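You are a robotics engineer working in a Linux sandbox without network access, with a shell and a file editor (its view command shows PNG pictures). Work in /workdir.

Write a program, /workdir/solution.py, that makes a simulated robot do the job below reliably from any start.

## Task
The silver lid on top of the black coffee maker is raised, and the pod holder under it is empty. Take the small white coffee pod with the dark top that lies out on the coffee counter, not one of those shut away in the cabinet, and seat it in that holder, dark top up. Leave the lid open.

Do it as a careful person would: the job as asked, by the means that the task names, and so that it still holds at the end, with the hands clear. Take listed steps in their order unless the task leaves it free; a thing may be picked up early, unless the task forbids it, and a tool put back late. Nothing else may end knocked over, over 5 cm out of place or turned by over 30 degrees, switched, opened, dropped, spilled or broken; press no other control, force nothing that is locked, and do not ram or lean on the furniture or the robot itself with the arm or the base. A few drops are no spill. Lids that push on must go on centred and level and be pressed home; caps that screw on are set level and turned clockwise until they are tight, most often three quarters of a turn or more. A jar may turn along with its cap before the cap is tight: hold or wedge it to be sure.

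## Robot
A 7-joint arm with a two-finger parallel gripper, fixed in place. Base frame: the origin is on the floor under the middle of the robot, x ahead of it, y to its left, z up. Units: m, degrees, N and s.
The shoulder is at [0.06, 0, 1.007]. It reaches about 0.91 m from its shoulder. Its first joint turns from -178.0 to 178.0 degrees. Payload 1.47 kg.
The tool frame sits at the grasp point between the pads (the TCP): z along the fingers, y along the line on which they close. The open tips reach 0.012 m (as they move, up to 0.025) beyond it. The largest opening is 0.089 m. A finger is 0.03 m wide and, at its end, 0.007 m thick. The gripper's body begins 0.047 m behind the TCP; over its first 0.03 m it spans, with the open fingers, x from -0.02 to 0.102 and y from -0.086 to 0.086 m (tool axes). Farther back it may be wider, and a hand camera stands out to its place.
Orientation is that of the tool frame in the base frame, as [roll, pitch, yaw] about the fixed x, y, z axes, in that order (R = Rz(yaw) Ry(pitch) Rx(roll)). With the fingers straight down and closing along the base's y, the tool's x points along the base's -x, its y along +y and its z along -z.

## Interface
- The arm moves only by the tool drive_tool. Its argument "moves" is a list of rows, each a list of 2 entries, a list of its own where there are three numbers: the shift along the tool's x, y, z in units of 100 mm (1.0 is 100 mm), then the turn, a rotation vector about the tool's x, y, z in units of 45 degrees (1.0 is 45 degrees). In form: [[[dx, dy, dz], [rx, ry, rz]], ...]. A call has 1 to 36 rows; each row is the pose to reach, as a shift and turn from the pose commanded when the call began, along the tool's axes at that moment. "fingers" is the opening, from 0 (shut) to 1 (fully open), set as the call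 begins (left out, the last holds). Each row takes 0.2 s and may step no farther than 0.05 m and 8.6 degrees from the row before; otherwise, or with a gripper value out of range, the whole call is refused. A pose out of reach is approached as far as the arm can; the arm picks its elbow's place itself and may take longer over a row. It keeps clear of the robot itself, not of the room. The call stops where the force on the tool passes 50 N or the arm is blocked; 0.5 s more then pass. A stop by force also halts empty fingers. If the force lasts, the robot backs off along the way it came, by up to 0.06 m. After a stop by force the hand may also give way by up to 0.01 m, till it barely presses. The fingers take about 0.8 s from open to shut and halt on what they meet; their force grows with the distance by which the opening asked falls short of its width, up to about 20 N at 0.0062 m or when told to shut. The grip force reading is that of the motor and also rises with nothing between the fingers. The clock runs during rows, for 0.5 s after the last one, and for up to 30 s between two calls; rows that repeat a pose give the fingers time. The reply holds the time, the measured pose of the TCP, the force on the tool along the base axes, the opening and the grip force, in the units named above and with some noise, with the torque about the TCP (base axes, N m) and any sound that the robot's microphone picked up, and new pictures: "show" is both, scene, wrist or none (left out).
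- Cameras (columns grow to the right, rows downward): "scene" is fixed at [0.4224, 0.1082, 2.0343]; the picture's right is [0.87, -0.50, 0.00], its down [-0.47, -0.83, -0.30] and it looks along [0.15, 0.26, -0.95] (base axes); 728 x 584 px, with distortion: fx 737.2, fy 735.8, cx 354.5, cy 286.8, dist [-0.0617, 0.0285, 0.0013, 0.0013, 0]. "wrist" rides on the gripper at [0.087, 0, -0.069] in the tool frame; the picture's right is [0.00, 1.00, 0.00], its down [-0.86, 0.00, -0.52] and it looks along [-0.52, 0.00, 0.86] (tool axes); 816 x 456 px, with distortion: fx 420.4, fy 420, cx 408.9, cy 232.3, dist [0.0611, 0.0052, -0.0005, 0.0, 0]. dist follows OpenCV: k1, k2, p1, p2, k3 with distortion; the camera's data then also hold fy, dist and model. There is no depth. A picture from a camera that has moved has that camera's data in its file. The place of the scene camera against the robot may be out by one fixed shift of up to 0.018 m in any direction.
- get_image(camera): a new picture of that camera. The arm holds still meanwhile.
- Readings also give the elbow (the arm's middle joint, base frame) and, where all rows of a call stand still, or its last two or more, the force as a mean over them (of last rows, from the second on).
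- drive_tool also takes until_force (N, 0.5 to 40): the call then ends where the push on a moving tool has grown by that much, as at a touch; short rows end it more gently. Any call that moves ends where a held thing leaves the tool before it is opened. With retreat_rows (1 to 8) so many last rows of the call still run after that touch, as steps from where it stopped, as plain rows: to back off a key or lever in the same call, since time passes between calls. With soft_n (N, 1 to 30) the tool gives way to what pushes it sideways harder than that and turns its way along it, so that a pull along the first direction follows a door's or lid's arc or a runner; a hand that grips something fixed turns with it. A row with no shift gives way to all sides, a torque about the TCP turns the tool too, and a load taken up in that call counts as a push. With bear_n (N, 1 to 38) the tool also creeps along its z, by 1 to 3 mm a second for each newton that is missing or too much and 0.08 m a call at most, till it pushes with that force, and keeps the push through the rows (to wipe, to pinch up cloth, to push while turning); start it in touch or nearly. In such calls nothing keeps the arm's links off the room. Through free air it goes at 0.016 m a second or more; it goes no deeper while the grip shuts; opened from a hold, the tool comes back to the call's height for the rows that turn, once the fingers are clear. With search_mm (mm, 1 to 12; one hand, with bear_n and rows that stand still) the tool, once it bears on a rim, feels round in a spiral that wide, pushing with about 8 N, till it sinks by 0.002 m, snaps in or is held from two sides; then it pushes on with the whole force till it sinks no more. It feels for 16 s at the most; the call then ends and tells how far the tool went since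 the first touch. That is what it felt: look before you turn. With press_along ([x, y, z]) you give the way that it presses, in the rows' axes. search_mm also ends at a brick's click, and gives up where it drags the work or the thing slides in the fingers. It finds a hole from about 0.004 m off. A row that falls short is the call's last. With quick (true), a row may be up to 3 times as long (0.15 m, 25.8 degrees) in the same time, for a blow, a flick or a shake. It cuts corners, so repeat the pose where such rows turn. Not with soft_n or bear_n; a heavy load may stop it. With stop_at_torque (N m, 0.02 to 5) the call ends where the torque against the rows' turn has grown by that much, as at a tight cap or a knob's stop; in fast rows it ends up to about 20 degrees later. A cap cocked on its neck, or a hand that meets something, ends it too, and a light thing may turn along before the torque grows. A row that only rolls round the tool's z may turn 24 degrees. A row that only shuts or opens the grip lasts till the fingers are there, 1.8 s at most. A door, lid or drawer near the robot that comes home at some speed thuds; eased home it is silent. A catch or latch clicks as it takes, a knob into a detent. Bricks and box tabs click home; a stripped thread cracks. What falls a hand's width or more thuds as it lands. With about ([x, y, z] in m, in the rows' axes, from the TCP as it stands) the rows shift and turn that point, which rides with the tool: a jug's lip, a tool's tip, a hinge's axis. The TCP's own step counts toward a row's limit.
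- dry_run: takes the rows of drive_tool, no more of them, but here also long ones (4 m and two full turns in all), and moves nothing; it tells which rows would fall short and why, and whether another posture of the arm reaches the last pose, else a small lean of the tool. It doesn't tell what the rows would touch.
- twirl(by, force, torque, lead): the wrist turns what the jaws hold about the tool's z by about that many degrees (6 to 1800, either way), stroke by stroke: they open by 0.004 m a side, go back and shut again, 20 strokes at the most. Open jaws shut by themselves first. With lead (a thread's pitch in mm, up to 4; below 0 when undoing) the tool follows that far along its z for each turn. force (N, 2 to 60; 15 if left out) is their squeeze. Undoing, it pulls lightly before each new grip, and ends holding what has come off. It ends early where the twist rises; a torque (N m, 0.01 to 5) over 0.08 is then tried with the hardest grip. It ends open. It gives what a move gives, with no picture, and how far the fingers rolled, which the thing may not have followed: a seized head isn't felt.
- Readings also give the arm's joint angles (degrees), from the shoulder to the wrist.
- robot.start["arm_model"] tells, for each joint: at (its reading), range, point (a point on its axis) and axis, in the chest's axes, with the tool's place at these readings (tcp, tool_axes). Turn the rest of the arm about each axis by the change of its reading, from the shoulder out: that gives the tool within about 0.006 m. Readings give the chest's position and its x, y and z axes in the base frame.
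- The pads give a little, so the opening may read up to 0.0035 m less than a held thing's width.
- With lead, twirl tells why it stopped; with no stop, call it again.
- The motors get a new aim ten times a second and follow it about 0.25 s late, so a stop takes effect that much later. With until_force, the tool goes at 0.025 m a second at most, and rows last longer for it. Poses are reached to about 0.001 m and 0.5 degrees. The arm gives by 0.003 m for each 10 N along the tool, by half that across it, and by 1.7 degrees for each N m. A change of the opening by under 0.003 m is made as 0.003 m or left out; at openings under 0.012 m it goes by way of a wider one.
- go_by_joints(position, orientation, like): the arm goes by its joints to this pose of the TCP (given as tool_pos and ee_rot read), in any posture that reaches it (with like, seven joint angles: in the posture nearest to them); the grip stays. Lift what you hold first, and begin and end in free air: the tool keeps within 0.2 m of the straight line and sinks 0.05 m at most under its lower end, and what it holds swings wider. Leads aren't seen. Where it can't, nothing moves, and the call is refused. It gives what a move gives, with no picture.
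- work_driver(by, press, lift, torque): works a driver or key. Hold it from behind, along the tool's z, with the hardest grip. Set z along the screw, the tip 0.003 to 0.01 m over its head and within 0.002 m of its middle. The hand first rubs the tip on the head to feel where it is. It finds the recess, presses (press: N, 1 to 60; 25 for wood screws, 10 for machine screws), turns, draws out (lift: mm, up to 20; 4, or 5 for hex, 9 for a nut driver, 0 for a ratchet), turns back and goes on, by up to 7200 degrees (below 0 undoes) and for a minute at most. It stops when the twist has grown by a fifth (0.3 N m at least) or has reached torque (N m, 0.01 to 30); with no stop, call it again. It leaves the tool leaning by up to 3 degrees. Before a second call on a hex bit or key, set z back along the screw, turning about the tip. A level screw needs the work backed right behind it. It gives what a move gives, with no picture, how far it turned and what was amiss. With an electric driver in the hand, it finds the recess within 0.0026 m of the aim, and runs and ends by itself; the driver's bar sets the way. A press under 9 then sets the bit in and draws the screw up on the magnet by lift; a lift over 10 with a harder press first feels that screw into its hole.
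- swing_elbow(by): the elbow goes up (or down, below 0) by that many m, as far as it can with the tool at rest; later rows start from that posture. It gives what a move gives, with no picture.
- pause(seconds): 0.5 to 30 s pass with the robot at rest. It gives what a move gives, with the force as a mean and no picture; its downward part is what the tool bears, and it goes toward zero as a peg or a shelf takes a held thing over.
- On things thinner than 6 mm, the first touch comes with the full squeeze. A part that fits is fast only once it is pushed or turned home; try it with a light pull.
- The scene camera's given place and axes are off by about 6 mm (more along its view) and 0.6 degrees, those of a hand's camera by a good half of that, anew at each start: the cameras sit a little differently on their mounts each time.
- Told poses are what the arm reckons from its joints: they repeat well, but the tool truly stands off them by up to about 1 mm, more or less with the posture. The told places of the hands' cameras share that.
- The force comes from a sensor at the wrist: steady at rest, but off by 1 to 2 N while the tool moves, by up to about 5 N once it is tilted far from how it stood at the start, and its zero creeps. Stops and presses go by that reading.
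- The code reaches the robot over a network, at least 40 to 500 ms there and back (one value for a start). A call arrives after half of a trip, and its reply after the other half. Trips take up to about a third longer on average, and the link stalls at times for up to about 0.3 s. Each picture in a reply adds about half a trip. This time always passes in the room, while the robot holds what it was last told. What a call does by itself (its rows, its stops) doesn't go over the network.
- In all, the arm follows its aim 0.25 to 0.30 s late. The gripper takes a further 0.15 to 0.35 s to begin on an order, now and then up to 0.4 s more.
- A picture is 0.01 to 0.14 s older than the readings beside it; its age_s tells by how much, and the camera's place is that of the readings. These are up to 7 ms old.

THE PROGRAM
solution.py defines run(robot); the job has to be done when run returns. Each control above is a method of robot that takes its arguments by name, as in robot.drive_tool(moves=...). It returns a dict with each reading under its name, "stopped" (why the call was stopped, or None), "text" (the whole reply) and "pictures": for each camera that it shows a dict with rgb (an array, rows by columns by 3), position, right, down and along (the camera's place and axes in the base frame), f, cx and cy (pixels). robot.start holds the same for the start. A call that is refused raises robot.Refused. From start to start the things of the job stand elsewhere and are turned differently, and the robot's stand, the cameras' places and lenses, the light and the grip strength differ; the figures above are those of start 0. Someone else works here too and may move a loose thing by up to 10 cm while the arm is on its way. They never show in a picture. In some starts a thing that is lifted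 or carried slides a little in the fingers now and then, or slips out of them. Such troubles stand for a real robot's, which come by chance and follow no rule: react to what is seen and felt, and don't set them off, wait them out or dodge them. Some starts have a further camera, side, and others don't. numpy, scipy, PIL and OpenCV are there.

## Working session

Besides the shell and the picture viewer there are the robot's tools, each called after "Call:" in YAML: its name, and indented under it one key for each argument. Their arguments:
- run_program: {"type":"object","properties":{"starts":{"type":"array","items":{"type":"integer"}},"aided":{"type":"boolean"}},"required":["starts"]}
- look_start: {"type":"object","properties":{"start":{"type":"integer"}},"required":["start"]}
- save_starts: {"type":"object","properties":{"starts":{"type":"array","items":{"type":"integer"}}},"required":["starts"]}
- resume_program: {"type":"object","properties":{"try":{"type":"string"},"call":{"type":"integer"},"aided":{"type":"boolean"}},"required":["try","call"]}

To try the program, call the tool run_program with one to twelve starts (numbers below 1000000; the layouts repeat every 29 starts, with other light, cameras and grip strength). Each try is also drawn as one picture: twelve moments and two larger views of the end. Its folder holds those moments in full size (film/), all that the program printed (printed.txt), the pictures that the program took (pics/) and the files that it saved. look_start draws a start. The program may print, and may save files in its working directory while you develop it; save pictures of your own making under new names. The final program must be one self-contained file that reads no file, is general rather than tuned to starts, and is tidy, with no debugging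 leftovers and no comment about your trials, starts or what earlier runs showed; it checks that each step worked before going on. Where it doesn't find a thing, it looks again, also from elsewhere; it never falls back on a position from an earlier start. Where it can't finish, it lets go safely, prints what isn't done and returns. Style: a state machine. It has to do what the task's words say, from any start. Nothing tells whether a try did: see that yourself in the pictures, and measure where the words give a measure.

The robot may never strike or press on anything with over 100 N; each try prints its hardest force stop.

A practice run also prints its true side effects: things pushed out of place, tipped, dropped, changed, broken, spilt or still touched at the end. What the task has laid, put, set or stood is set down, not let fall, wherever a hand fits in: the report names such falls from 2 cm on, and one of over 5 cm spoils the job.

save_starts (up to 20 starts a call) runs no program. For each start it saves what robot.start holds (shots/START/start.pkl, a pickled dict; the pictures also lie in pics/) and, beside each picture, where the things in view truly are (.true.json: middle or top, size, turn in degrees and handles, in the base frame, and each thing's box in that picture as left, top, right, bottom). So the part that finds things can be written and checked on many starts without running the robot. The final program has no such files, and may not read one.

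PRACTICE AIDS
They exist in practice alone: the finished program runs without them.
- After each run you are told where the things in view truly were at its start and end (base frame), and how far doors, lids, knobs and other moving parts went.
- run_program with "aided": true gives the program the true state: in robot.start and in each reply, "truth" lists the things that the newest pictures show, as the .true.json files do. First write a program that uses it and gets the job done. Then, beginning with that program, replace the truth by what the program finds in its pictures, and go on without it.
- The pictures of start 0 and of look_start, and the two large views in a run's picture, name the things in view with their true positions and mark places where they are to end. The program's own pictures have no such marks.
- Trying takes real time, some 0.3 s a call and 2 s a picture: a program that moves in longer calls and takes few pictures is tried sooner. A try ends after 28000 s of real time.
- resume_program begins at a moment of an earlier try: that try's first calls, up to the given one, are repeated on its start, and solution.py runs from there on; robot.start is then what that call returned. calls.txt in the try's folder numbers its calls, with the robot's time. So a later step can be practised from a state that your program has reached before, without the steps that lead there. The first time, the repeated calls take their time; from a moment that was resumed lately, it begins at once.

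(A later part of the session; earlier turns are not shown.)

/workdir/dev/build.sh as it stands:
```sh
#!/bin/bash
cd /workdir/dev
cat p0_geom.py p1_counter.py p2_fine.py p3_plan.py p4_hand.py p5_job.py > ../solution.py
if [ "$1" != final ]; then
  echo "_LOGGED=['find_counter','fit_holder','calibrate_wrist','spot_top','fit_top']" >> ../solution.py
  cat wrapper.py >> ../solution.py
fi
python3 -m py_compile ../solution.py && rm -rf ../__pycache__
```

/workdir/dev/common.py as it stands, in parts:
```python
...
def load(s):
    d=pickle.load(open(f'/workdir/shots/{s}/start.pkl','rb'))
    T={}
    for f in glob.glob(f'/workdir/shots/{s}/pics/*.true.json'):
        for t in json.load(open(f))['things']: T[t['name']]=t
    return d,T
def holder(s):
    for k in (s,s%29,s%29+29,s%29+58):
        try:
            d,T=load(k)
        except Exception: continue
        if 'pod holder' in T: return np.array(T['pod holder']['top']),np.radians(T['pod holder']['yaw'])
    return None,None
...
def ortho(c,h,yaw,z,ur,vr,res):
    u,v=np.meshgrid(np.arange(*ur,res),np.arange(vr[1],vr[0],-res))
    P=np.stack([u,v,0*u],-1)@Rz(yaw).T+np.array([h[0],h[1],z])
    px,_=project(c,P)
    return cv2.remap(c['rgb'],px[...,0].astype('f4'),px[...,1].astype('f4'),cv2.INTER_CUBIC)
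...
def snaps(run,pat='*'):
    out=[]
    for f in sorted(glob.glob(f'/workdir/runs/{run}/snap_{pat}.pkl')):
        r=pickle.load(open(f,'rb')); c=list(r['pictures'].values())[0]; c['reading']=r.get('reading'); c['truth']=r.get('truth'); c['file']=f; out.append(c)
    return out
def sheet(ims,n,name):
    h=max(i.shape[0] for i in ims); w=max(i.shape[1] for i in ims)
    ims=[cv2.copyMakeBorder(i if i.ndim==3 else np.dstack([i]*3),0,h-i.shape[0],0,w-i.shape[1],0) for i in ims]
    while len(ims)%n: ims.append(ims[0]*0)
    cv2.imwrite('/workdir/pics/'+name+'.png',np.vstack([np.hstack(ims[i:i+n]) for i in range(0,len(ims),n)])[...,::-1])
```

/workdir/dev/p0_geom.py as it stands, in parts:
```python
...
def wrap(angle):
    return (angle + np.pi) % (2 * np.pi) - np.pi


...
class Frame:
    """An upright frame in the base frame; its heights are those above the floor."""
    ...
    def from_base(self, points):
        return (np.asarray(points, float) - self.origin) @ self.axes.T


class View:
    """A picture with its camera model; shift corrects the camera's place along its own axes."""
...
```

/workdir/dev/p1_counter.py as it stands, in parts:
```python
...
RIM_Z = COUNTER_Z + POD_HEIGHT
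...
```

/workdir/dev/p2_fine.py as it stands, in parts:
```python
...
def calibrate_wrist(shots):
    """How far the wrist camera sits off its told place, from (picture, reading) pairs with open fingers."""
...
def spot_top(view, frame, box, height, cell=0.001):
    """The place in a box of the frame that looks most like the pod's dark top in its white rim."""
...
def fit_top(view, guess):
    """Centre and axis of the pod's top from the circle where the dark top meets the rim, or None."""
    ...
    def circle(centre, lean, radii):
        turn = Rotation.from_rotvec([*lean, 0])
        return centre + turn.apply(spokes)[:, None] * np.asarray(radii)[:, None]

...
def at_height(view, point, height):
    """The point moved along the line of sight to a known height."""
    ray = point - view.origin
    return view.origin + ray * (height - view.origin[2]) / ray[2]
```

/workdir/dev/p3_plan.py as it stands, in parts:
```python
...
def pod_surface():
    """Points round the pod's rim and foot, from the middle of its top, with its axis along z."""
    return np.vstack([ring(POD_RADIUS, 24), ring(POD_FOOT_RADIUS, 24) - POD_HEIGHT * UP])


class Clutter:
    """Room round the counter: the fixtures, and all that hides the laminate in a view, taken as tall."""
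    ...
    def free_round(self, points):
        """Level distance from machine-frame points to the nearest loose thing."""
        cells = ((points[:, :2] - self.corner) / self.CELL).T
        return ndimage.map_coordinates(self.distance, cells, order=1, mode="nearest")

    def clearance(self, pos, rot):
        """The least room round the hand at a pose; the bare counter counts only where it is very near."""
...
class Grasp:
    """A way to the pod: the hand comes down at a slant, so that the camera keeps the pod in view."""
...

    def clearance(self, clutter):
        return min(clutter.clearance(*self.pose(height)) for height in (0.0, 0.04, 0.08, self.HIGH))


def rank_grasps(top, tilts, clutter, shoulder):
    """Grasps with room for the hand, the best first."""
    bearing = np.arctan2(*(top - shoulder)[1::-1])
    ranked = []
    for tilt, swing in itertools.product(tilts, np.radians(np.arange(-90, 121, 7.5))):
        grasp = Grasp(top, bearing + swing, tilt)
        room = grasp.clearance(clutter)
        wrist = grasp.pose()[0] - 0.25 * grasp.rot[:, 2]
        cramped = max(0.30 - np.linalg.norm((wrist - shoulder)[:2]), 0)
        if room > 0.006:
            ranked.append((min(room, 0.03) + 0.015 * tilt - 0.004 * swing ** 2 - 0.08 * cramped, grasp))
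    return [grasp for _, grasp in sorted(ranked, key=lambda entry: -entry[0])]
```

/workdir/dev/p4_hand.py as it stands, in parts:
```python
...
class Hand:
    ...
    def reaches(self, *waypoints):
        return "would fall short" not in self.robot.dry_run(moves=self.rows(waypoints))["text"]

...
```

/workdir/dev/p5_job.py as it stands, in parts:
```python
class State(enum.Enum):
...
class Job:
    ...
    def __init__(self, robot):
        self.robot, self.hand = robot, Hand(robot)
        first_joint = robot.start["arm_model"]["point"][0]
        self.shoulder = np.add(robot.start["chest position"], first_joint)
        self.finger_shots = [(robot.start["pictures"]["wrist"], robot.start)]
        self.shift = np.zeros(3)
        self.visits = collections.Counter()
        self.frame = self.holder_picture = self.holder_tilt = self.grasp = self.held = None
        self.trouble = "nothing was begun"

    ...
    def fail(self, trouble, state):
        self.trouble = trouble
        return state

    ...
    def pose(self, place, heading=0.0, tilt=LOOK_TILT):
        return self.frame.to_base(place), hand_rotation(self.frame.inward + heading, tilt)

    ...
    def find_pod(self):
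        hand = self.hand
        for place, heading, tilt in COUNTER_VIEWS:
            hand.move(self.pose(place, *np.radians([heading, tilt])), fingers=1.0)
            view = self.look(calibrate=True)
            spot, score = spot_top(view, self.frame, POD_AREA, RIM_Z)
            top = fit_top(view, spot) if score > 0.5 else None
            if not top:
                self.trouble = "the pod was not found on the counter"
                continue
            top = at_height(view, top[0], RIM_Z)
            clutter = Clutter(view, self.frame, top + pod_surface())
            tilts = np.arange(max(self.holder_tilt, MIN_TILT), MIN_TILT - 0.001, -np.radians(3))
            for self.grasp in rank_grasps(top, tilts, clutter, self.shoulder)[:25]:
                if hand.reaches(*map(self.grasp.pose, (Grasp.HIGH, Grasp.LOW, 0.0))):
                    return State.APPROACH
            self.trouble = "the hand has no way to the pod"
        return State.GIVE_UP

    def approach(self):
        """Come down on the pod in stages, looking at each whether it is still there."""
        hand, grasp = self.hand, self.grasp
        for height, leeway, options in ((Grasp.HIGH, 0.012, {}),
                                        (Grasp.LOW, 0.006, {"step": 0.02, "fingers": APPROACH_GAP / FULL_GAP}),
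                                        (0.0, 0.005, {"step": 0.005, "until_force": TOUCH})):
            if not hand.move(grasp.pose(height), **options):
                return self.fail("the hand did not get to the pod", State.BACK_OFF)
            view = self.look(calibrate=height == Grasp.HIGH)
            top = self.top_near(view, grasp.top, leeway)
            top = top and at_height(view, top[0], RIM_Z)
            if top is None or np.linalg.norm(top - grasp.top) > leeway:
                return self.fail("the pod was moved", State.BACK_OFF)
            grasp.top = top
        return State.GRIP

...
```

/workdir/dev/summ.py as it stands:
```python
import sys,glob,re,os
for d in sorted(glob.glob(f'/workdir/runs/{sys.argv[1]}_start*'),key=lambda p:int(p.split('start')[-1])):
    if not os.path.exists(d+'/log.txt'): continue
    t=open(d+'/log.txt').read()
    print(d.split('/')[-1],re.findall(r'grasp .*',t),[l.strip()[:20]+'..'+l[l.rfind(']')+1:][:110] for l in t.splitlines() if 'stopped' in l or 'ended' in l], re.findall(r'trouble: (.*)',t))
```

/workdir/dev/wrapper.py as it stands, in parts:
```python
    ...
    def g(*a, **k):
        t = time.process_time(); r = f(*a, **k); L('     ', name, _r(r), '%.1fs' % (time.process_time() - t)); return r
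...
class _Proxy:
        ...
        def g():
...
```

Call:
run_program:
  starts: [1,2,3,4,5,6,7,8]
  aided: true

```text
start 1: the program ran to its end; ended at 51 s after 39 calls; force stops 0; side effects: none; picture: runs/008_start1/film.png
truly, at the start (base frame, m): coffee pod middle [0.17, 0.562, 0.926], turned -39.0 degrees; pod holder top [0.253, 0.819, 1.2], turned 0.0 degrees
truly, at the end (base frame, m): coffee pod middle [0.255, 0.821, 1.216], turned -48.0 degrees; pod holder top [0.253, 0.819, 1.2], turned 0.0 degrees; coffee stop key middle [0.11, 0.742, 1.239], slid to -0.0 (shut 0.0, open 0.003); cup key middle [0.08, 0.742, 1.239], slid to -0.0 (shut 0.0, open 0.003); pot key middle [0.05, 0.742, 1.239], slid to -0.0 (shut 0.0, open 0.003); filter drawer middle [0.102, 0.798, 1.177], slid to 0.0 (shut 0.0, open 0.125); toothpick jar middle [0.08, 0.51, 0.953], turned 0.0 degrees; house rules magnet middle [-0.141, 0.55, 1.455], turned 90.0 degrees; pod lid middle [0.247, 0.88, 1.323], turned to 85.0 degrees (shut 0.0, open 85.0); tall mug middle [-0.059, 0.529, 0.974], turned -62.0 degrees
truly, parts that move: coffee stop key slides from 0 (shut) to 3 (open) mm: -0 at the start, -0 to -0 on the way, -0 at the end; cup key slides from 0 (shut) to 3 (open) mm: -0 at the start, -0 to -0 on the way, -0 at the end; pot key slides from 0 (shut) to 3 (open) mm: -0 at the start, -0 to -0 on the way, -0 at the end; filter drawer slides from 0 (shut) to 125 (open) mm: 0 at the start, 0 to 0 on the way, 0 at the end; pod lid turns from 0 (shut) to 85 (open) degrees: 85 at the start, 85 to 85 on the way, 85 at the end; oven timer dial turns from 0 (shut) to 270 (open) degrees: 0 at the start, 0 to 0 on the way, 0 at the end; oven light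 switch slides from 0 (shut) to 14 (open) mm: -0 at the start, -0 to -0 on the way, -0 at the end; front left burner knob turns from 0 (shut) to 200 (open) degrees: 0 at the start, 0 to 0 on the way, 0 at the end
The pod is seated in the holder, dark top up.
[]

start 2: the program ran to its end; ended at 55 s after 34 calls; force stops 0; side effects: none; picture: runs/008_start2/film.png
truly, at the start (base frame, m): coffee pod middle [0.474, 0.257, 0.926], turned -113.0 degrees; pod holder top [0.723, 0.365, 1.2], turned -45.0 degrees; toothpick jar middle [0.382, 0.269, 0.953], turned -45.0 degrees; oven light switch middle [0.507, -0.021, 0.828], slid to -0.0 (shut 0.0, open 0.014)
truly, at the end (base frame, m): coffee pod middle [0.724, 0.363, 1.216], turned -172.0 degrees; pod holder top [0.723, 0.365, 1.2], turned -45.0 degrees; coffee stop key middle [0.567, 0.411, 1.239], slid to -0.0 (shut 0.0, open 0.003); cup key middle [0.546, 0.432, 1.239], slid to -0.0 (shut 0.0, open 0.003); pot key middle [0.524, 0.454, 1.239], slid to -0.0 (shut 0.0, open 0.003); filter drawer middle [0.601, 0.457, 1.177], slid to 0.0 (shut 0.0, open 0.125); toothpick jar middle [0.382, 0.269, 0.953], turned -45.0 degrees; house rules magnet middle [0.254, 0.453, 1.455], turned 45.0 degrees; pod lid middle [0.761, 0.412, 1.323], turned to 85.0 degrees (shut 0.0, open 85.0); tall mug middle [0.296, 0.38, 0.974], turned -107.0 degrees
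truly, parts that move: oven light switch slides from 0 (shut) to 14 (open) mm: -0 at the start, -0 to -0 on the way, -0 at the end; coffee stop key slides from 0 (shut) to 3 (open) mm: -0 at the start, -0 to -0 on the way, -0 at the end; cup key slides from 0 (shut) to 3 (open) mm: -0 at the start, -0 to -0 on the way, -0 at the end; pot key slides from 0 (shut) to 3 (open) mm: -0 at the start, -0 to -0 on the way, -0 at the end; filter drawer slides from 0 (shut) to 125 (open) mm: 0 at the start, 0 to 0 on the way, 0 at the end; pod lid turns from 0 (shut) to 85 (open) degrees: 85 at the start, 85 to 85 on the way, 85 at the end; oven timer dial turns from 0 (shut) to 270 (open) degrees: 0 at the start, 0 to 0 on the way, 0 at the end; front left burner knob turns from 0 (shut) to 200 (open) degrees: 0 at the start, 0 to 0 on the way, 0 at the end
The pod is seated in the holder, dark top up.
[]

start 3: the program ran to its end; ended at 64 s after 34 calls; force stops 0; side effects: none; picture: runs/008_start3/film.png
truly, at the start (base frame, m): coffee pod middle [0.427, 0.163, 0.926], turned 43.0 degrees; pod holder top [0.687, 0.4, 1.2], turned -45.0 degrees; toothpick jar middle [0.346, 0.304, 0.953], turned -45.0 degrees; oven light switch middle [0.471, 0.014, 0.828], slid to -0.0 (shut 0.0, open 0.014); front left burner knob middle [0.521, -0.038, 0.838], turned to 0.0 degrees (shut 0.0, open 200.0)
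truly, at the end (base frame, m): coffee pod middle [0.687, 0.4, 1.216], turned 18.0 degrees; pod holder top [0.687, 0.4, 1.2], turned -45.0 degrees; coffee stop key middle [0.531, 0.447, 1.239], slid to -0.0 (shut 0.0, open 0.003); cup key middle [0.51, 0.468, 1.239], slid to -0.0 (shut 0.0, open 0.003); pot key middle [0.489, 0.489, 1.239], slid to -0.0 (shut 0.0, open 0.003); filter drawer middle [0.566, 0.492, 1.177], slid to 0.0 (shut 0.0, open 0.125); toothpick jar middle [0.346, 0.304, 0.953], turned -45.0 degrees; house rules magnet middle [0.219, 0.488, 1.455], turned 45.0 degrees; pod lid middle [0.726, 0.447, 1.323], turned to 85.0 degrees (shut 0.0, open 85.0); tall mug middle [0.261, 0.416, 0.974], turned -107.0 degrees; mug middle [0.376, 0.482, 0.961], turned -70.0 degrees
truly, parts that move: oven light switch slides from 0 (shut) to 14 (open) mm: -0 at the start, -0 to -0 on the way, -0 at the end; front left burner knob turns from 0 (shut) to 200 (open) degrees: 0 at the start, 0 to 0 on the way, 0 at the end; coffee stop key slides from 0 (shut) to 3 (open) mm: -0 at the start, -0 to -0 on the way, -0 at the end; cup key slides from 0 (shut) to 3 (open) mm: -0 at the start, -0 to -0 on the way, -0 at the end; pot key slides from 0 (shut) to 3 (open) mm: -0 at the start, -0 to -0 on the way, -0 at the end; filter drawer slides from 0 (shut) to 125 (open) mm: 0 at the start, 0 to 0 on the way, 0 at the end; pod lid turns from 0 (shut) to 85 (open) degrees: 85 at the start, 85 to 85 on the way, 85 at the end; oven timer dial turns from 0 (shut) to 270 (open) degrees: 0 at the start, 0 to 0 on the way, 0 at the end
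The pod is seated in the holder, dark top up.
[]

start 4: the program ran to its end; ended at 50 s after 38 calls; force stops 0; side effects: none; picture: runs/008_start4/film.png
truly, at the start (base frame, m): coffee pod middle [0.161, 0.627, 0.926], turned -11.0 degrees; pod holder top [0.203, 0.819, 1.2], turned 0.0 degrees
truly, at the end (base frame, m): coffee pod middle [0.206, 0.82, 1.216], turned -4.0 degrees; pod holder top [0.203, 0.819, 1.2], turned 0.0 degrees; coffee stop key middle [0.06, 0.742, 1.239], slid to -0.0 (shut 0.0, open 0.003); cup key middle [0.03, 0.742, 1.239], slid to -0.0 (shut 0.0, open 0.003); pot key middle [0.0, 0.742, 1.239], slid to -0.0 (shut 0.0, open 0.003); filter drawer middle [0.052, 0.798, 1.177], slid to 0.0 (shut 0.0, open 0.125); toothpick jar middle [0.03, 0.51, 0.953], turned 0.0 degrees; house rules magnet middle [-0.191, 0.55, 1.455], turned 90.0 degrees; pod lid middle [0.197, 0.88, 1.323], turned to 85.0 degrees (shut 0.0, open 85.0); tall mug middle [-0.109, 0.529, 0.974], turned -62.0 degrees; mug middle [-0.075, 0.657, 0.961], turned -25.0 degrees
truly, parts that move: coffee stop key slides from 0 (shut) to 3 (open) mm: -0 at the start, -0 to -0 on the way, -0 at the end; cup key slides from 0 (shut) to 3 (open) mm: -0 at the start, -0 to -0 on the way, -0 at the end; pot key slides from 0 (shut) to 3 (open) mm: -0 at the start, -0 to -0 on the way, -0 at the end; filter drawer slides from 0 (shut) to 125 (open) mm: 0 at the start, 0 to 0 on the way, 0 at the end; pod lid turns from 0 (shut) to 85 (open) degrees: 85 at the start, 85 to 85 on the way, 85 at the end; oven timer dial turns from 0 (shut) to 270 (open) degrees: 0 at the start, 0 to 0 on the way, 0 at the end; oven light switch slides from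 0 (shut) to 14 (open) mm: -0 at the start, -0 to -0 on the way, -0 at the end; front left burner knob turns from 0 (shut) to 200 (open) degrees: 0 at the start, 0 to 0 on the way, 0 at the end
The pod is seated in the holder, dark top up.
[]

start 5: the program ran to its end; ended at 55 s after 37 calls; force stops 0; side effects: none; picture: runs/008_start5/film.png
truly, at the start (base frame, m): coffee pod middle [0.495, 0.173, 0.926], turned -108.0 degrees; pod holder top [0.758, 0.4, 1.2], turned -45.0 degrees; toothpick jar middle [0.417, 0.304, 0.953], turned -45.0 degrees
truly, at the end (base frame, m): coffee pod middle [0.758, 0.4, 1.216], turned -126.0 degrees; pod holder top [0.758, 0.4, 1.2], turned -45.0 degrees; coffee stop key middle [0.602, 0.447, 1.239], slid to -0.0 (shut 0.0, open 0.003); cup key middle [0.581, 0.468, 1.239], slid to -0.0 (shut 0.0, open 0.003); pot key middle [0.56, 0.489, 1.239], slid to -0.0 (shut 0.0, open 0.003); filter drawer middle [0.637, 0.492, 1.177], slid to 0.0 (shut 0.0, open 0.125); toothpick jar middle [0.417, 0.304, 0.953], turned -45.0 degrees; pod lid middle [0.797, 0.447, 1.323], turned to 85.0 degrees (shut 0.0, open 85.0); house rules magnet middle [0.289, 0.488, 1.455], turned 45.0 degrees; tall mug middle [0.332, 0.416, 0.974], turned -107.0 degrees
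truly, parts that move: coffee stop key slides from 0 (shut) to 3 (open) mm: -0 at the start, -0 to -0 on the way, -0 at the end; cup key slides from 0 (shut) to 3 (open) mm: -0 at the start, -0 to -0 on the way, -0 at the end; pot key slides from 0 (shut) to 3 (open) mm: -0 at the start, -0 to -0 on the way, -0 at the end; filter drawer slides from 0 (shut) to 125 (open) mm: 0 at the start, 0 to 0 on the way, 0 at the end; pod lid turns from 0 (shut) to 85 (open) degrees: 85 at the start, 85 to 85 on the way, 85 at the end; oven timer dial turns from 0 (shut) to 270 (open) degrees: 0 at the start, 0 to 0 on the way, 0 at the end; oven light switch slides from 0 (shut) to 14 (open) mm: -0 at the start, -0 to -0 on the way, -0 at the end
The pod is seated in the holder, dark top up.
[]

start 6: the program ran to its end; ended at 57 s after 34 calls; force stops 0; side effects: none; picture: runs/008_start6/film.png
truly, at the start (base frame, m): coffee pod middle [0.291, 0.265, 0.927], turned 116.0 degrees; pod holder top [0.652, 0.436, 1.2], turned -45.0 degrees; toothpick jar middle [0.311, 0.339, 0.953], turned -45.0 degrees; oven light switch middle [0.436, 0.05, 0.828], slid to -0.0 (shut 0.0, open 0.014); front left burner knob middle [0.486, -0.002, 0.838], turned to 0.0 degrees (shut 0.0, open 200.0); front left burner grate middle [0.656, 0.065, 0.932], turned -45.0 degrees
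truly, at the end (base frame, m): coffee pod middle [0.653, 0.435, 1.216], turned 54.0 degrees; pod holder top [0.652, 0.436, 1.2], turned -45.0 degrees; coffee stop key middle [0.496, 0.482, 1.239], slid to -0.0 (shut 0.0, open 0.003); cup key middle [0.475, 0.503, 1.239], slid to -0.0 (shut 0.0, open 0.003); pot key middle [0.454, 0.524, 1.239], slid to -0.0 (shut 0.0, open 0.003); filter drawer middle [0.531, 0.528, 1.177], slid to 0.0 (shut 0.0, open 0.125); toothpick jar middle [0.311, 0.339, 0.953], turned -45.0 degrees; house rules magnet middle [0.183, 0.524, 1.455], turned 45.0 degrees; pod lid middle [0.691, 0.483, 1.323], turned to 85.0 degrees (shut 0.0, open 85.0); tall mug middle [0.226, 0.451, 0.974], turned -107.0 degrees
truly, parts that move: oven light switch slides from 0 (shut) to 14 (open) mm: -0 at the start, -0 to -0 on the way, -0 at the end; front left burner knob turns from 0 (shut) to 200 (open) degrees: 0 at the start, 0 to 0 on the way, 0 at the end; coffee stop key slides from 0 (shut) to 3 (open) mm: -0 at the start, -0 to -0 on the way, -0 at the end; cup key slides from 0 (shut) to 3 (open) mm: -0 at the start, -0 to -0 on the way, -0 at the end; pot key slides from 0 (shut) to 3 (open) mm: -0 at the start, -0 to -0 on the way, -0 at the end; filter drawer slides from 0 (shut) to 125 (open) mm: 0 at the start, 0 to 0 on the way, 0 at the end; pod lid turns from 0 (shut) to 85 (open) degrees: 85 at the start, 85 to 85 on the way, 85 at the end; oven timer dial turns from 0 (shut) to 270 (open) degrees: 0 at the start, 0 to 0 on the way, 0 at the end
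The pod is seated in the holder, dark top up.
[]

start 7: the program ran to its end; ended at 123 s after 74 calls; force stops 0; side effects: none; picture: runs/008_start7/film.png
truly, at the start (base frame, m): coffee pod middle [0.511, 0.215, 0.926], turned -146.0 degrees; pod holder top [0.723, 0.436, 1.2], turned -45.0 degrees; oven light switch middle [0.507, 0.05, 0.828], slid to -0.0 (shut 0.0, open 0.014); toothpick jar middle [0.382, 0.339, 0.953], turned -45.0 degrees
truly, at the end (base frame, m): coffee pod middle [0.511, 0.215, 0.926], turned -146.0 degrees; pod holder top [0.723, 0.436, 1.2], turned -45.0 degrees; toothpick jar middle [0.382, 0.339, 0.953], turned -45.0 degrees; coffee stop key middle [0.567, 0.482, 1.239], slid to -0.0 (shut 0.0, open 0.003); tall mug middle [0.296, 0.451, 0.974], turned -107.0 degrees; cup key middle [0.546, 0.503, 1.239], slid to -0.0 (shut 0.0, open 0.003); oven light switch middle [0.507, 0.05, 0.828], slid to -0.0 (shut 0.0, open 0.014); pot key middle [0.524, 0.524, 1.239], slid to -0.0 (shut 0.0, open 0.003); mug middle [0.412, 0.518, 0.961], turned -70.0 degrees; filter drawer middle [0.601, 0.528, 1.177], slid to 0.0 (shut 0.0, open 0.125); front left burner grate middle [0.727, 0.065, 0.932], turned -45.0 degrees; drying mat middle [0.357, 0.499, 0.911], turned -50.0 degrees; front left burner knob middle [0.556, -0.002, 0.838], turned to 0.0 degrees (shut 0.0, open 200.0); coffee carafe middle [0.609, 0.533, 1.011], turned 55.0 degrees; back left burner knob middle [0.614, -0.06, 0.838], turned to 0.0 degrees (shut 0.0, open 200.0); coffee maker middle [0.706, 0.531, 1.086], turned -45.0 degrees
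truly, parts that move: oven light switch slides from 0 (shut) to 14 (open) mm: -0 at the start, -0 to -0 on the way, -0 at the end; coffee stop key slides from 0 (shut) to 3 (open) mm: -0 at the start, -0 to -0 on the way, -0 at the end; cup key slides from 0 (shut) to 3 (open) mm: -0 at the start, -0 to -0 on the way, -0 at the end; pot key slides from 0 (shut) to 3 (open) mm: -0 at the start, -0 to -0 on the way, -0 at the end; filter drawer slides from 0 (shut) to 125 (open) mm: 0 at the start, 0 to 0 on the way, 0 at the end; pod lid turns from 0 (shut) to 85 (open) degrees: 85 at the start, 85 to 85 on the way, 85 at the end; oven timer dial turns from 0 (shut) to 270 (open) degrees: 0 at the start, 0 to 0 on the way, 0 at the end; front left burner knob turns from 0 (shut) to 200 (open) degrees: 0 at the start, 0 to 0 on the way, 0 at the end
Not done: the pod is not seated in the holder, because the hand did not get to the pod.
['approach[the hand did not get to the pod]', 'approach[the hand did not get to the pod]', 'approach[the hand did not get to the pod]', 'approach[the hand did not get to the pod]', 'approach[the hand did not get to the pod]', 'approach[the hand did not get to the pod]', 'approach[the hand did not get to the pod]', 'approach[the hand did not get to the pod]', 'give_up[the hand did not get to the pod]']

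start 8: the program ran to its end; ended at 47 s after 37 calls; force stops 0; side effects: none; picture: runs/008_start8/film.png
truly, at the start (base frame, m): coffee pod middle [0.053, 0.638, 0.926], turned -62.0 degrees; pod holder top [0.153, 0.819, 1.2], turned 0.0 degrees
truly, at the end (base frame, m): coffee pod middle [0.155, 0.819, 1.216], turned -98.0 degrees; pod holder top [0.153, 0.819, 1.2], turned 0.0 degrees; coffee stop key middle [0.01, 0.742, 1.239], slid to -0.0 (shut 0.0, open 0.003); cup key middle [-0.02, 0.742, 1.239], slid to -0.0 (shut 0.0, open 0.003); pot key middle [-0.05, 0.742, 1.239], slid to -0.0 (shut 0.0, open 0.003); filter drawer middle [0.002, 0.798, 1.177], slid to 0.0 (shut 0.0, open 0.125); toothpick jar middle [-0.02, 0.51, 0.953], turned 0.0 degrees; house rules magnet middle [-0.241, 0.55, 1.455], turned 90.0 degrees; pod lid middle [0.147, 0.88, 1.323], turned to 85.0 degrees (shut 0.0, open 85.0); tall mug middle [-0.159, 0.529, 0.974], turned -62.0 degrees; mug middle [-0.125, 0.657, 0.961], turned -25.0 degrees
truly, parts that move: coffee stop key slides from 0 (shut) to 3 (open) mm: -0 at the start, -0 to -0 on the way, -0 at the end; cup key slides from 0 (shut) to 3 (open) mm: -0 at the start, -0 to -0 on the way, -0 at the end; pot key slides from 0 (shut) to 3 (open) mm: -0 at the start, -0 to -0 on the way, -0 at the end; filter drawer slides from 0 (shut) to 125 (open) mm: 0 at the start, 0 to 0 on the way, 0 at the end; pod lid turns from 0 (shut) to 85 (open) degrees: 85 at the start, 85 to 85 on the way, 85 at the end; oven timer dial turns from 0 (shut) to 270 (open) degrees: 0 at the start, 0 to 0 on the way, 0 at the end; oven light switch slides from 0 (shut) to 14 (open) mm: -0 at the start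, -0 to -0 on the way, -0 at the end; front left burner knob turns from 0 (shut) to 200 (open) degrees: 0 at the start, 0 to 0 on the way, 0 at the end
The pod is seated in the holder, dark top up.
[]
```

```bash
cd /workdir/dev; python3 summ.py 008 | cut -c1-420; sed -n '/^FIND_POD/,$p' ../runs/008_start7/log.txt | cut -c1-330 | head -36; grep -h -A1 "dry" ../runs/008_start[1458]/log.txt | grep -v "every row" | cut -c1-200 | head -12
```

```text
008_start1 ['grasp 11 16 holder tilt 16 [-0.0832, -0.2599, 0.943]'] [] []
008_start2 ['grasp 47 34 holder tilt 34 [-0.1, -0.2525, 0.943]'] ['28 t 46.8 [0.7198, 0.. stopped in row 9: the force on the tool changed by as much as was asked; the commanded pose now lies on the r'] []
008_start3 ['grasp 24 34 holder tilt 34 [-0.0182, -0.3526, 0.943]'] [] []
008_start4 ['grasp -2 19 holder tilt 19 [-0.0423, -0.1916, 0.943]'] [] []
008_start5 ['grasp 14 25 holder tilt 25 [-0.0282, -0.3466, 0.943]'] [] []
008_start6 ['grasp 64 34 holder tilt 34 [-0.1353, -0.3758, 0.943]'] [] []
008_start7 ['grasp -42 31 holder tilt 31 [0.0009, -0.3077, 0.943]', 'grasp -42 31 holder tilt 31 [0.001, -0.3075, 0.943]', 'grasp -42 31 holder tilt 31 [0.0012, -0.3071, 0.943]', 'grasp -42 31 holder tilt 31 [0.0011, -0.3074, 0.943]', 'grasp -43 31 holder tilt 31 [0.0015, -0.3074, 0.943]', 'grasp -43 31 holder tilt 31 [0.0013, -0.3076, 0.943]', 'grasp -43 31 holder tilt 31 [0.0013, -0.3077, 0.943]', 'grasp -42 31 hol
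008_start8 ['grasp 31 22 holder tilt 22 [-0.0998, -0.1802, 0.943]'] [] []
FIND_POD
   11 t 21.5 [0.5231, 0.0721, 1.1404] [179.6, -57.2, 90.7] F [1.0, 0.2, 2.5] gap 0.0888 0.1 q [-20, 1, 3, 102, 54, 97, -111] elb [0.12, -0.02, 1.3] 
   12 snap 3 wrist [([0.511, 0.215, 0.926], 0)]
      calibrate_wrist ([0.0003, 0.0029, -0.0005], 0.6118) 0.3s
      spot_top ([0.5079, 0.2153, 0.943], 1.0) 0.1s
      fit_top ([0.5081, 0.2223, 0.9285], [0.0051, 0.0195, 0.9998]) 0.0s
   13 dry every row is in reach
   grasp -42 31 holder tilt 31 [0.0009, -0.3077, 0.943]
APPROACH
   14 t 27.1 [0.4515, 0.2124, 1.1141] [-179.8, -59.2, 2.7] F [-0.5, -0.6, 2.2] gap 0.0888 0.1 q [-60, -110, 49, 144, 92, 75, -22] elb [-0.05, 0.27, 0.94] 
   15 snap 4 wrist [([0.511, 0.215, 0.926], 0)]
      calibrate_wrist ([0.0004, 0.003, -0.0004], 0.6621) 0.4s
      spot_top ([0.5095, 0.2156, 0.943], 1.0) 0.0s
      fit_top ([0.5136, 0.2148, 0.9321], [0.0052, 0.0109, 0.9999]) 0.0s
   16 t 29.1 [0.4673, 0.2132, 1.0659] [-179.9, -59.2, 2.9] F [-0.6, -0.6, 2.1] gap 0.07 0.0 q [-58, -116, 58, 148, 101, 74, -21] elb [-0.05, 0.26, 0.9] 
   trouble: the hand did not get to the pod
BACK_OFF
   17 t 30.6 [0.4674, 0.213, 1.0659] [-179.8, -59.2, 2.9] F [-0.5, -0.7, 2.0] gap 0.07 0.1 q [-58, -116, 58, 148, 101, 74, -21] elb [-0.05, 0.26, 0.9] 
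   18 t 31.8 [0.454, 0.2118, 1.1147] [-179.8, -59.1, 2.9] F [-0.4, -0.6, 2.0] gap 0.07 0.1 q [-61, -110, 49, 144, 92, 76, -22] elb [-0.05, 0.27, 0.94] 
FIND_POD
   19 t 35.6 [0.5224, 0.0726, 1.1407] [-179.8, -56.7, 90.5] F [1.0, 0.5, 1.7] gap 0.0888 0.0 q [-120, -22, 87, 99, 70, 115, -118] elb [0.16, 0.07, 1.28] 
   20 snap 5 wrist [([0.511, 0.215, 0.926], 0)]
      calibrate_wrist ([0.0005, 0.0029, -0.0004], 0.595) 0.4s
      spot_top ([0.5079, 0.2153, 0.943], 1.0) 0.1s
      fit_top ([0.5084, 0.2216, 0.93], [-0.0043, 0.0267, 0.9996]) 0.0s
   21 dry every row is in reach
   grasp -42 31 holder tilt 31 [0.001, -0.3075, 0.943]
APPROACH
   22 t 40.1 [0.4522, 0.212, 1.1149] [-179.8, -59.0, 3.0] F [-0.4, -0.7, 1.9] gap 0.0888 0.0 q [-61, -110, 49, 144, 92, 76, -22] elb [-0.05, 0.27, 0.94] 
   23 snap 6 wrist [([0.511, 0.215, 0.926], 0)]
      calibrate_wrist ([0.0006, 0.0028, -0.0005], 0.5949) 0.3s
      spot_top ([0.5097, 0.2157, 0.943], 1.0) 0.0s
      fit_top ([0.5138, 0.2148, 0.9321], [-0.0027, 0.0043, 1.0]) 0.0s
   24 t 42.1 [0.4669, 0.2126, 1.0672] [-179.7, -58.9, 3.0] F [-0.5, -0.8, 2.2] gap 0.07 0.1 q [-58, -115, 58, 148, 100, 74, -21] elb [-0.05, 0.26, 0.91] 
   trouble: the hand did not get to the pod
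BACK_OFF
   7 dry would fall short: row 1, 2 (row 1: the arm is stretched; short by 0.042 m and 6.0 degrees; no clear posture re
   8 dry would fall short: row 1, 2 (row 1: the arm is stretched; short by 0.038 m and 4.0 degrees; no clear posture re
   9 dry would fall short: row 1, 2 (row 1: the arm is stretched; short by 0.033 m and 2.0 degrees; no clear posture re
   10 dry would fall short: row 1, 2 (row 1: the arm is stretched; short by 0.026 m and 1.0 degrees; no clear posture re
   11 dry would fall short: row 1, 2 (row 1: the arm is stretched; short by 0.02 m and 0.0 degrees; no clear posture rea
   12 dry would fall short: row 1 (row 1: the arm is stretched; short by 0.011 m and 0.0 degrees; another posture of the
   14 t 16.1 [0.2525, 0.6209, 1.3185] [179.9, -68.1, 90.5] F [0.4, 0.2, -1.0] gap 0.0887 0.0 q [35, 0, 35, 92, 44, 28, -48] elb [0.08, 0.05, 1.3] 
--
   grasp 11 16 holder tilt 16 [-0.0832, -0.2599, 0.943]
--
   7 dry would fall short: row 1, 2 (row 1: the arm is stretched; short by 0.033 m and 5.0 degrees; no clear posture re
   8 dry would fall short: row 1, 2 (row 1: the arm is stretched; short by 0.028 m and 3.0 degrees; no clear posture re
```

```bash
cd /workdir/dev && cat > t_clutter2.py <<'EOF'
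from common import *
import sys,time
for f in ('p0_geom','p1_counter','p2_fine','p3_plan'): exec(open(f+'.py').read())
ims=[]
for run in sys.argv[1:]:
    s=int(run.split('start')[1]); d,T=load(s%29); h,y=holder(s); F=Frame(h[0],h[1],y); a=snaps(run,'*wrist_find_pod')
    shift,q=calibrate_wrist([(c,c['reading']) for c in snaps(run,'*turn_hand')+a[:1]])
    v=View(a[0],shift); p,sc=spot_top(v,F,(-.39,.16,-.42,-.07),RIM_Z); top=at_height(v,fit_top(v,p)[0],RIM_Z)
    C=Clutter(v,F,top+pod_surface()); t=time.time()
    G=rank_grasps(top,np.radians([31,25,19]),C,np.array([.06,0,1.007]))
    print(s,len(G),[(round(np.degrees(g.heading-F.inward)),round(np.degrees(g.tilt)),round(g.clearance(C),3)) for g in G[:3]])
    ur,vr=(-.42,.2),(-.55,0); im=ortho(a[0],h,y,.91,ur,vr,.0016)
    uu,vv=np.meshgrid(np.arange(*ur,.0016),np.arange(vr[1],vr[0],-.0016))
    m=(C.free_round(np.c_[uu.ravel(),vv.ravel()]).reshape(uu.shape)<.001).astype('u1')
    cv2.drawContours(im,cv2.findContours(m,cv2.RETR_LIST,cv2.CHAIN_APPROX_NONE)[0],-1,(0,0,255),1)
    pos,rot=G[0].pose()
    for b in C.balls[:22]:
        q=F.from_base(pos+rot@b[:3]); cv2.circle(im,(int((q[0]-ur[0])/.0016),int((vr[1]-q[1])/.0016)),int(b[3]/.0016),(0,255,0),1)
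    ims.append(im)
sheet(ims,4,'t')
EOF
python3 t_clutter2.py 008_start{1,2,3,4,5,6,7,8}; sed -n '/^INSERT/,$p' ../runs/008_start2/log.txt | cut -c1-260
```

```text
1 22 [(27, 31, np.float64(0.03)), (34, 31, np.float64(0.039)), (27, 25, np.float64(0.032))]
2 17 [(47, 31, np.float64(0.03)), (54, 31, np.float64(0.03)), (39, 25, np.float64(0.029))]
3 55 [(24, 31, np.float64(0.046)), (32, 31, np.float64(0.046)), (39, 31, np.float64(0.046))]
4 28 [(-9, 31, np.float64(0.039)), (-2, 31, np.float64(0.042)), (6, 31, np.float64(0.046))]
5 53 [(7, 31, np.float64(0.046)), (14, 31, np.float64(0.046)), (22, 31, np.float64(0.046))]
6 54 [(64, 31, np.float64(0.031)), (56, 31, np.float64(0.036)), (64, 25, np.float64(0.032))]
7 48 [(-42, 31, np.float64(0.039)), (3, 31, np.float64(0.046)), (11, 31, np.float64(0.046))]
8 20 [(31, 31, np.float64(0.032)), (38, 31, np.float64(0.042)), (46, 31, np.float64(0.041))]
INSERT
   25 t 41.9 [0.7196, 0.3596, 1.2873] [179.4, -58.7, 45.7] F [-0.9, -0.7, -0.1] gap 0.0471 18.5 q [10, 26, 23, 60, 10, 39, -24] elb [0.23, 0.05, 1.25] 
   26 snap 9 wrist [([0.725, 0.365, 1.258], 3)]
      spot_top ([0.7244, 0.3651, 1.276], 0.3951) 0.0s
      fit_top ([0.7246, 0.3647, 1.2755], [-0.0058, -0.0089, 0.9999]) 0.0s
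   27 t 43.1 [0.7177, 0.3588, 1.2886] [179.4, -58.8, 45.7] F [-1.1, -0.7, 0.1] gap 0.0471 18.7 q [10, 26, 23, 60, 10, 39, -24] elb [0.23, 0.05, 1.25] 
   28 t 46.8 [0.7198, 0.3598, 1.2618] [179.5, -58.7, 45.6] F [-0.7, -0.8, 1.1] gap 0.0471 18.0 q [9, 25, 24, 67, 12, 34, -26] elb [0.22, 0.05, 1.25] stopped in row 9: the force on the tool changed by as much as was asked; the commanded pose now lies on the row
   29 snap 10 wrist [([0.725, 0.366, 1.233], 3)]
      spot_top ([0.7246, 0.3653, 1.2505], 0.316) 0.0s
      fit_top ([0.725, 0.365, 1.2505], [0.0114, -0.0201, 0.9997]) 0.0s
   30 t 49.8 [0.7199, 0.3598, 1.2628] [179.5, -58.8, 45.6] F [-1.2, -0.6, 0.1] gap 0.0573 0.0 q [9, 25, 24, 67, 12, 35, -26] elb [0.22, 0.05, 1.25] 
   31 t 51.1 [0.7193, 0.3592, 1.2868] [-179.6, -58.9, 44.7] F [-1.3, -0.8, 0.1] gap 0.0573 0.0 q [10, 26, 23, 60, 11, 39, -24] elb [0.23, 0.05, 1.25] 
   held ([-0.0058, -0.0005, 0.0121], [0.8545, 0.0167, -0.5192]) ('F', [0.7241, 0.3648], np.float64(-45.1))
VERIFY
   32 t 52.3 [0.674, 0.3156, 1.29] [-179.8, -68.1, 44.6] F [-1.1, -1.0, 0.0] gap 0.0573 0.0 q [-5, 8, 33, 88, 38, 23, -47] elb [0.15, 0.02, 1.29] 
   33 snap 11 wrist [([0.724, 0.363, 1.216], 0)]
      spot_top ([0.7233, 0.3641, 1.233], 0.9781) 0.0s
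      fit_top ([0.7236, 0.3641, 1.2323], [-0.0023, -0.0016, 1.0]) 0.0s
   34 t 55.3 [0.4624, 0.1606, 1.3007] [-180.0, -68.0, 44.9] F [-1.6, -0.8, 0.0] gap 0.0573 0.1 q [-10, -42, 11, 127, 65, 52, -65] elb [-0.09, 0.04, 1.26] 
SEQ ['find_counter', 'turn_hand', 'find_holder', 'find_pod', 'approach', 'grip', 'carry', 'insert', 'verify']
```

View /workdir/pics/t.png

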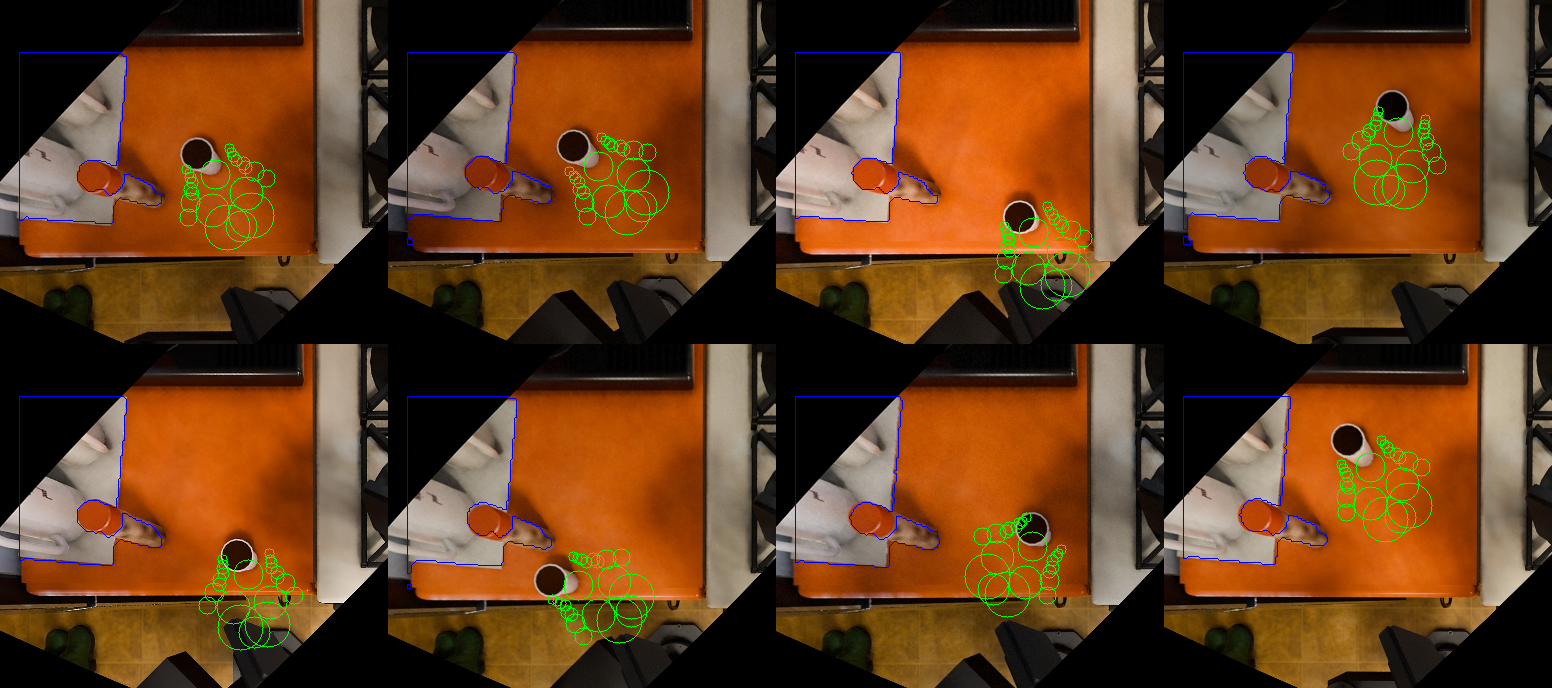

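```bash
cd /workdir/dev && python3 - <<'EOF'
s=open('p3_plan.py').read()
s=s.replace("""np.radians(np.arange(-90, 121, 7.5))""","""np.radians(np.arange(-60, 121, 7.5))""")
s=s.replace("""            ranked.append((min(room, 0.03) + 0.015 * tilt - 0.004 * swing ** 2 - 0.08 * cramped, grasp))
""","""            awkward = 0.004 * swing ** 2 + 0.03 * max(-swing, 0) + 0.08 * cramped
            ranked.append((min(room, 0.03) + 0.015 * tilt - awkward, grasp))
""")
s=s.replace('''    def clearance(self, clutter):
        return min(clutter''','''    def like(self, other):
        return np.linalg.norm(self.top - other.top) < 0.01 and abs(wrap(self.heading - other.heading)) < np.radians(12)

    def clearance(self, clutter):
        return min(clutter''')
s=s.replace('"""Grasps with room for the hand, the best first."""','"""Grasps with room for the hand, the best first; the arm has more scope on the side of the stove."""')
open('p3_plan.py','w').write(s)
s=open('p5_job.py').read()
s=s.replace("""            for self.grasp in rank_grasps(top, tilts, clutter, self.shoulder)[:25]:
                if hand.reaches(*map(self.grasp.pose, (Grasp.HIGH, Grasp.LOW, 0.0))):
                    return State.APPROACH
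""","""            for grasp in rank_grasps(top, tilts, clutter, self.shoulder)[:40]:
                if not any(map(grasp.like, self.failed)) and hand.reaches(*map(grasp.pose, (Grasp.HIGH, Grasp.LOW, 0))):
                    self.grasp = grasp
                    return State.APPROACH
""")
s=s.replace("""                return self.fail("the hand did not get to the pod", State.BACK_OFF)""","""                self.failed.append(grasp)
                return self.fail("the hand did not get to the pod", State.BACK_OFF)""")
s=s.replace("        self.visits = collections.Counter()\n","        self.visits = collections.Counter()\n        self.failed = []\n")
open('p5_job.py','w').write(s)
EOF
./build.sh
```

```text
(no output)
```

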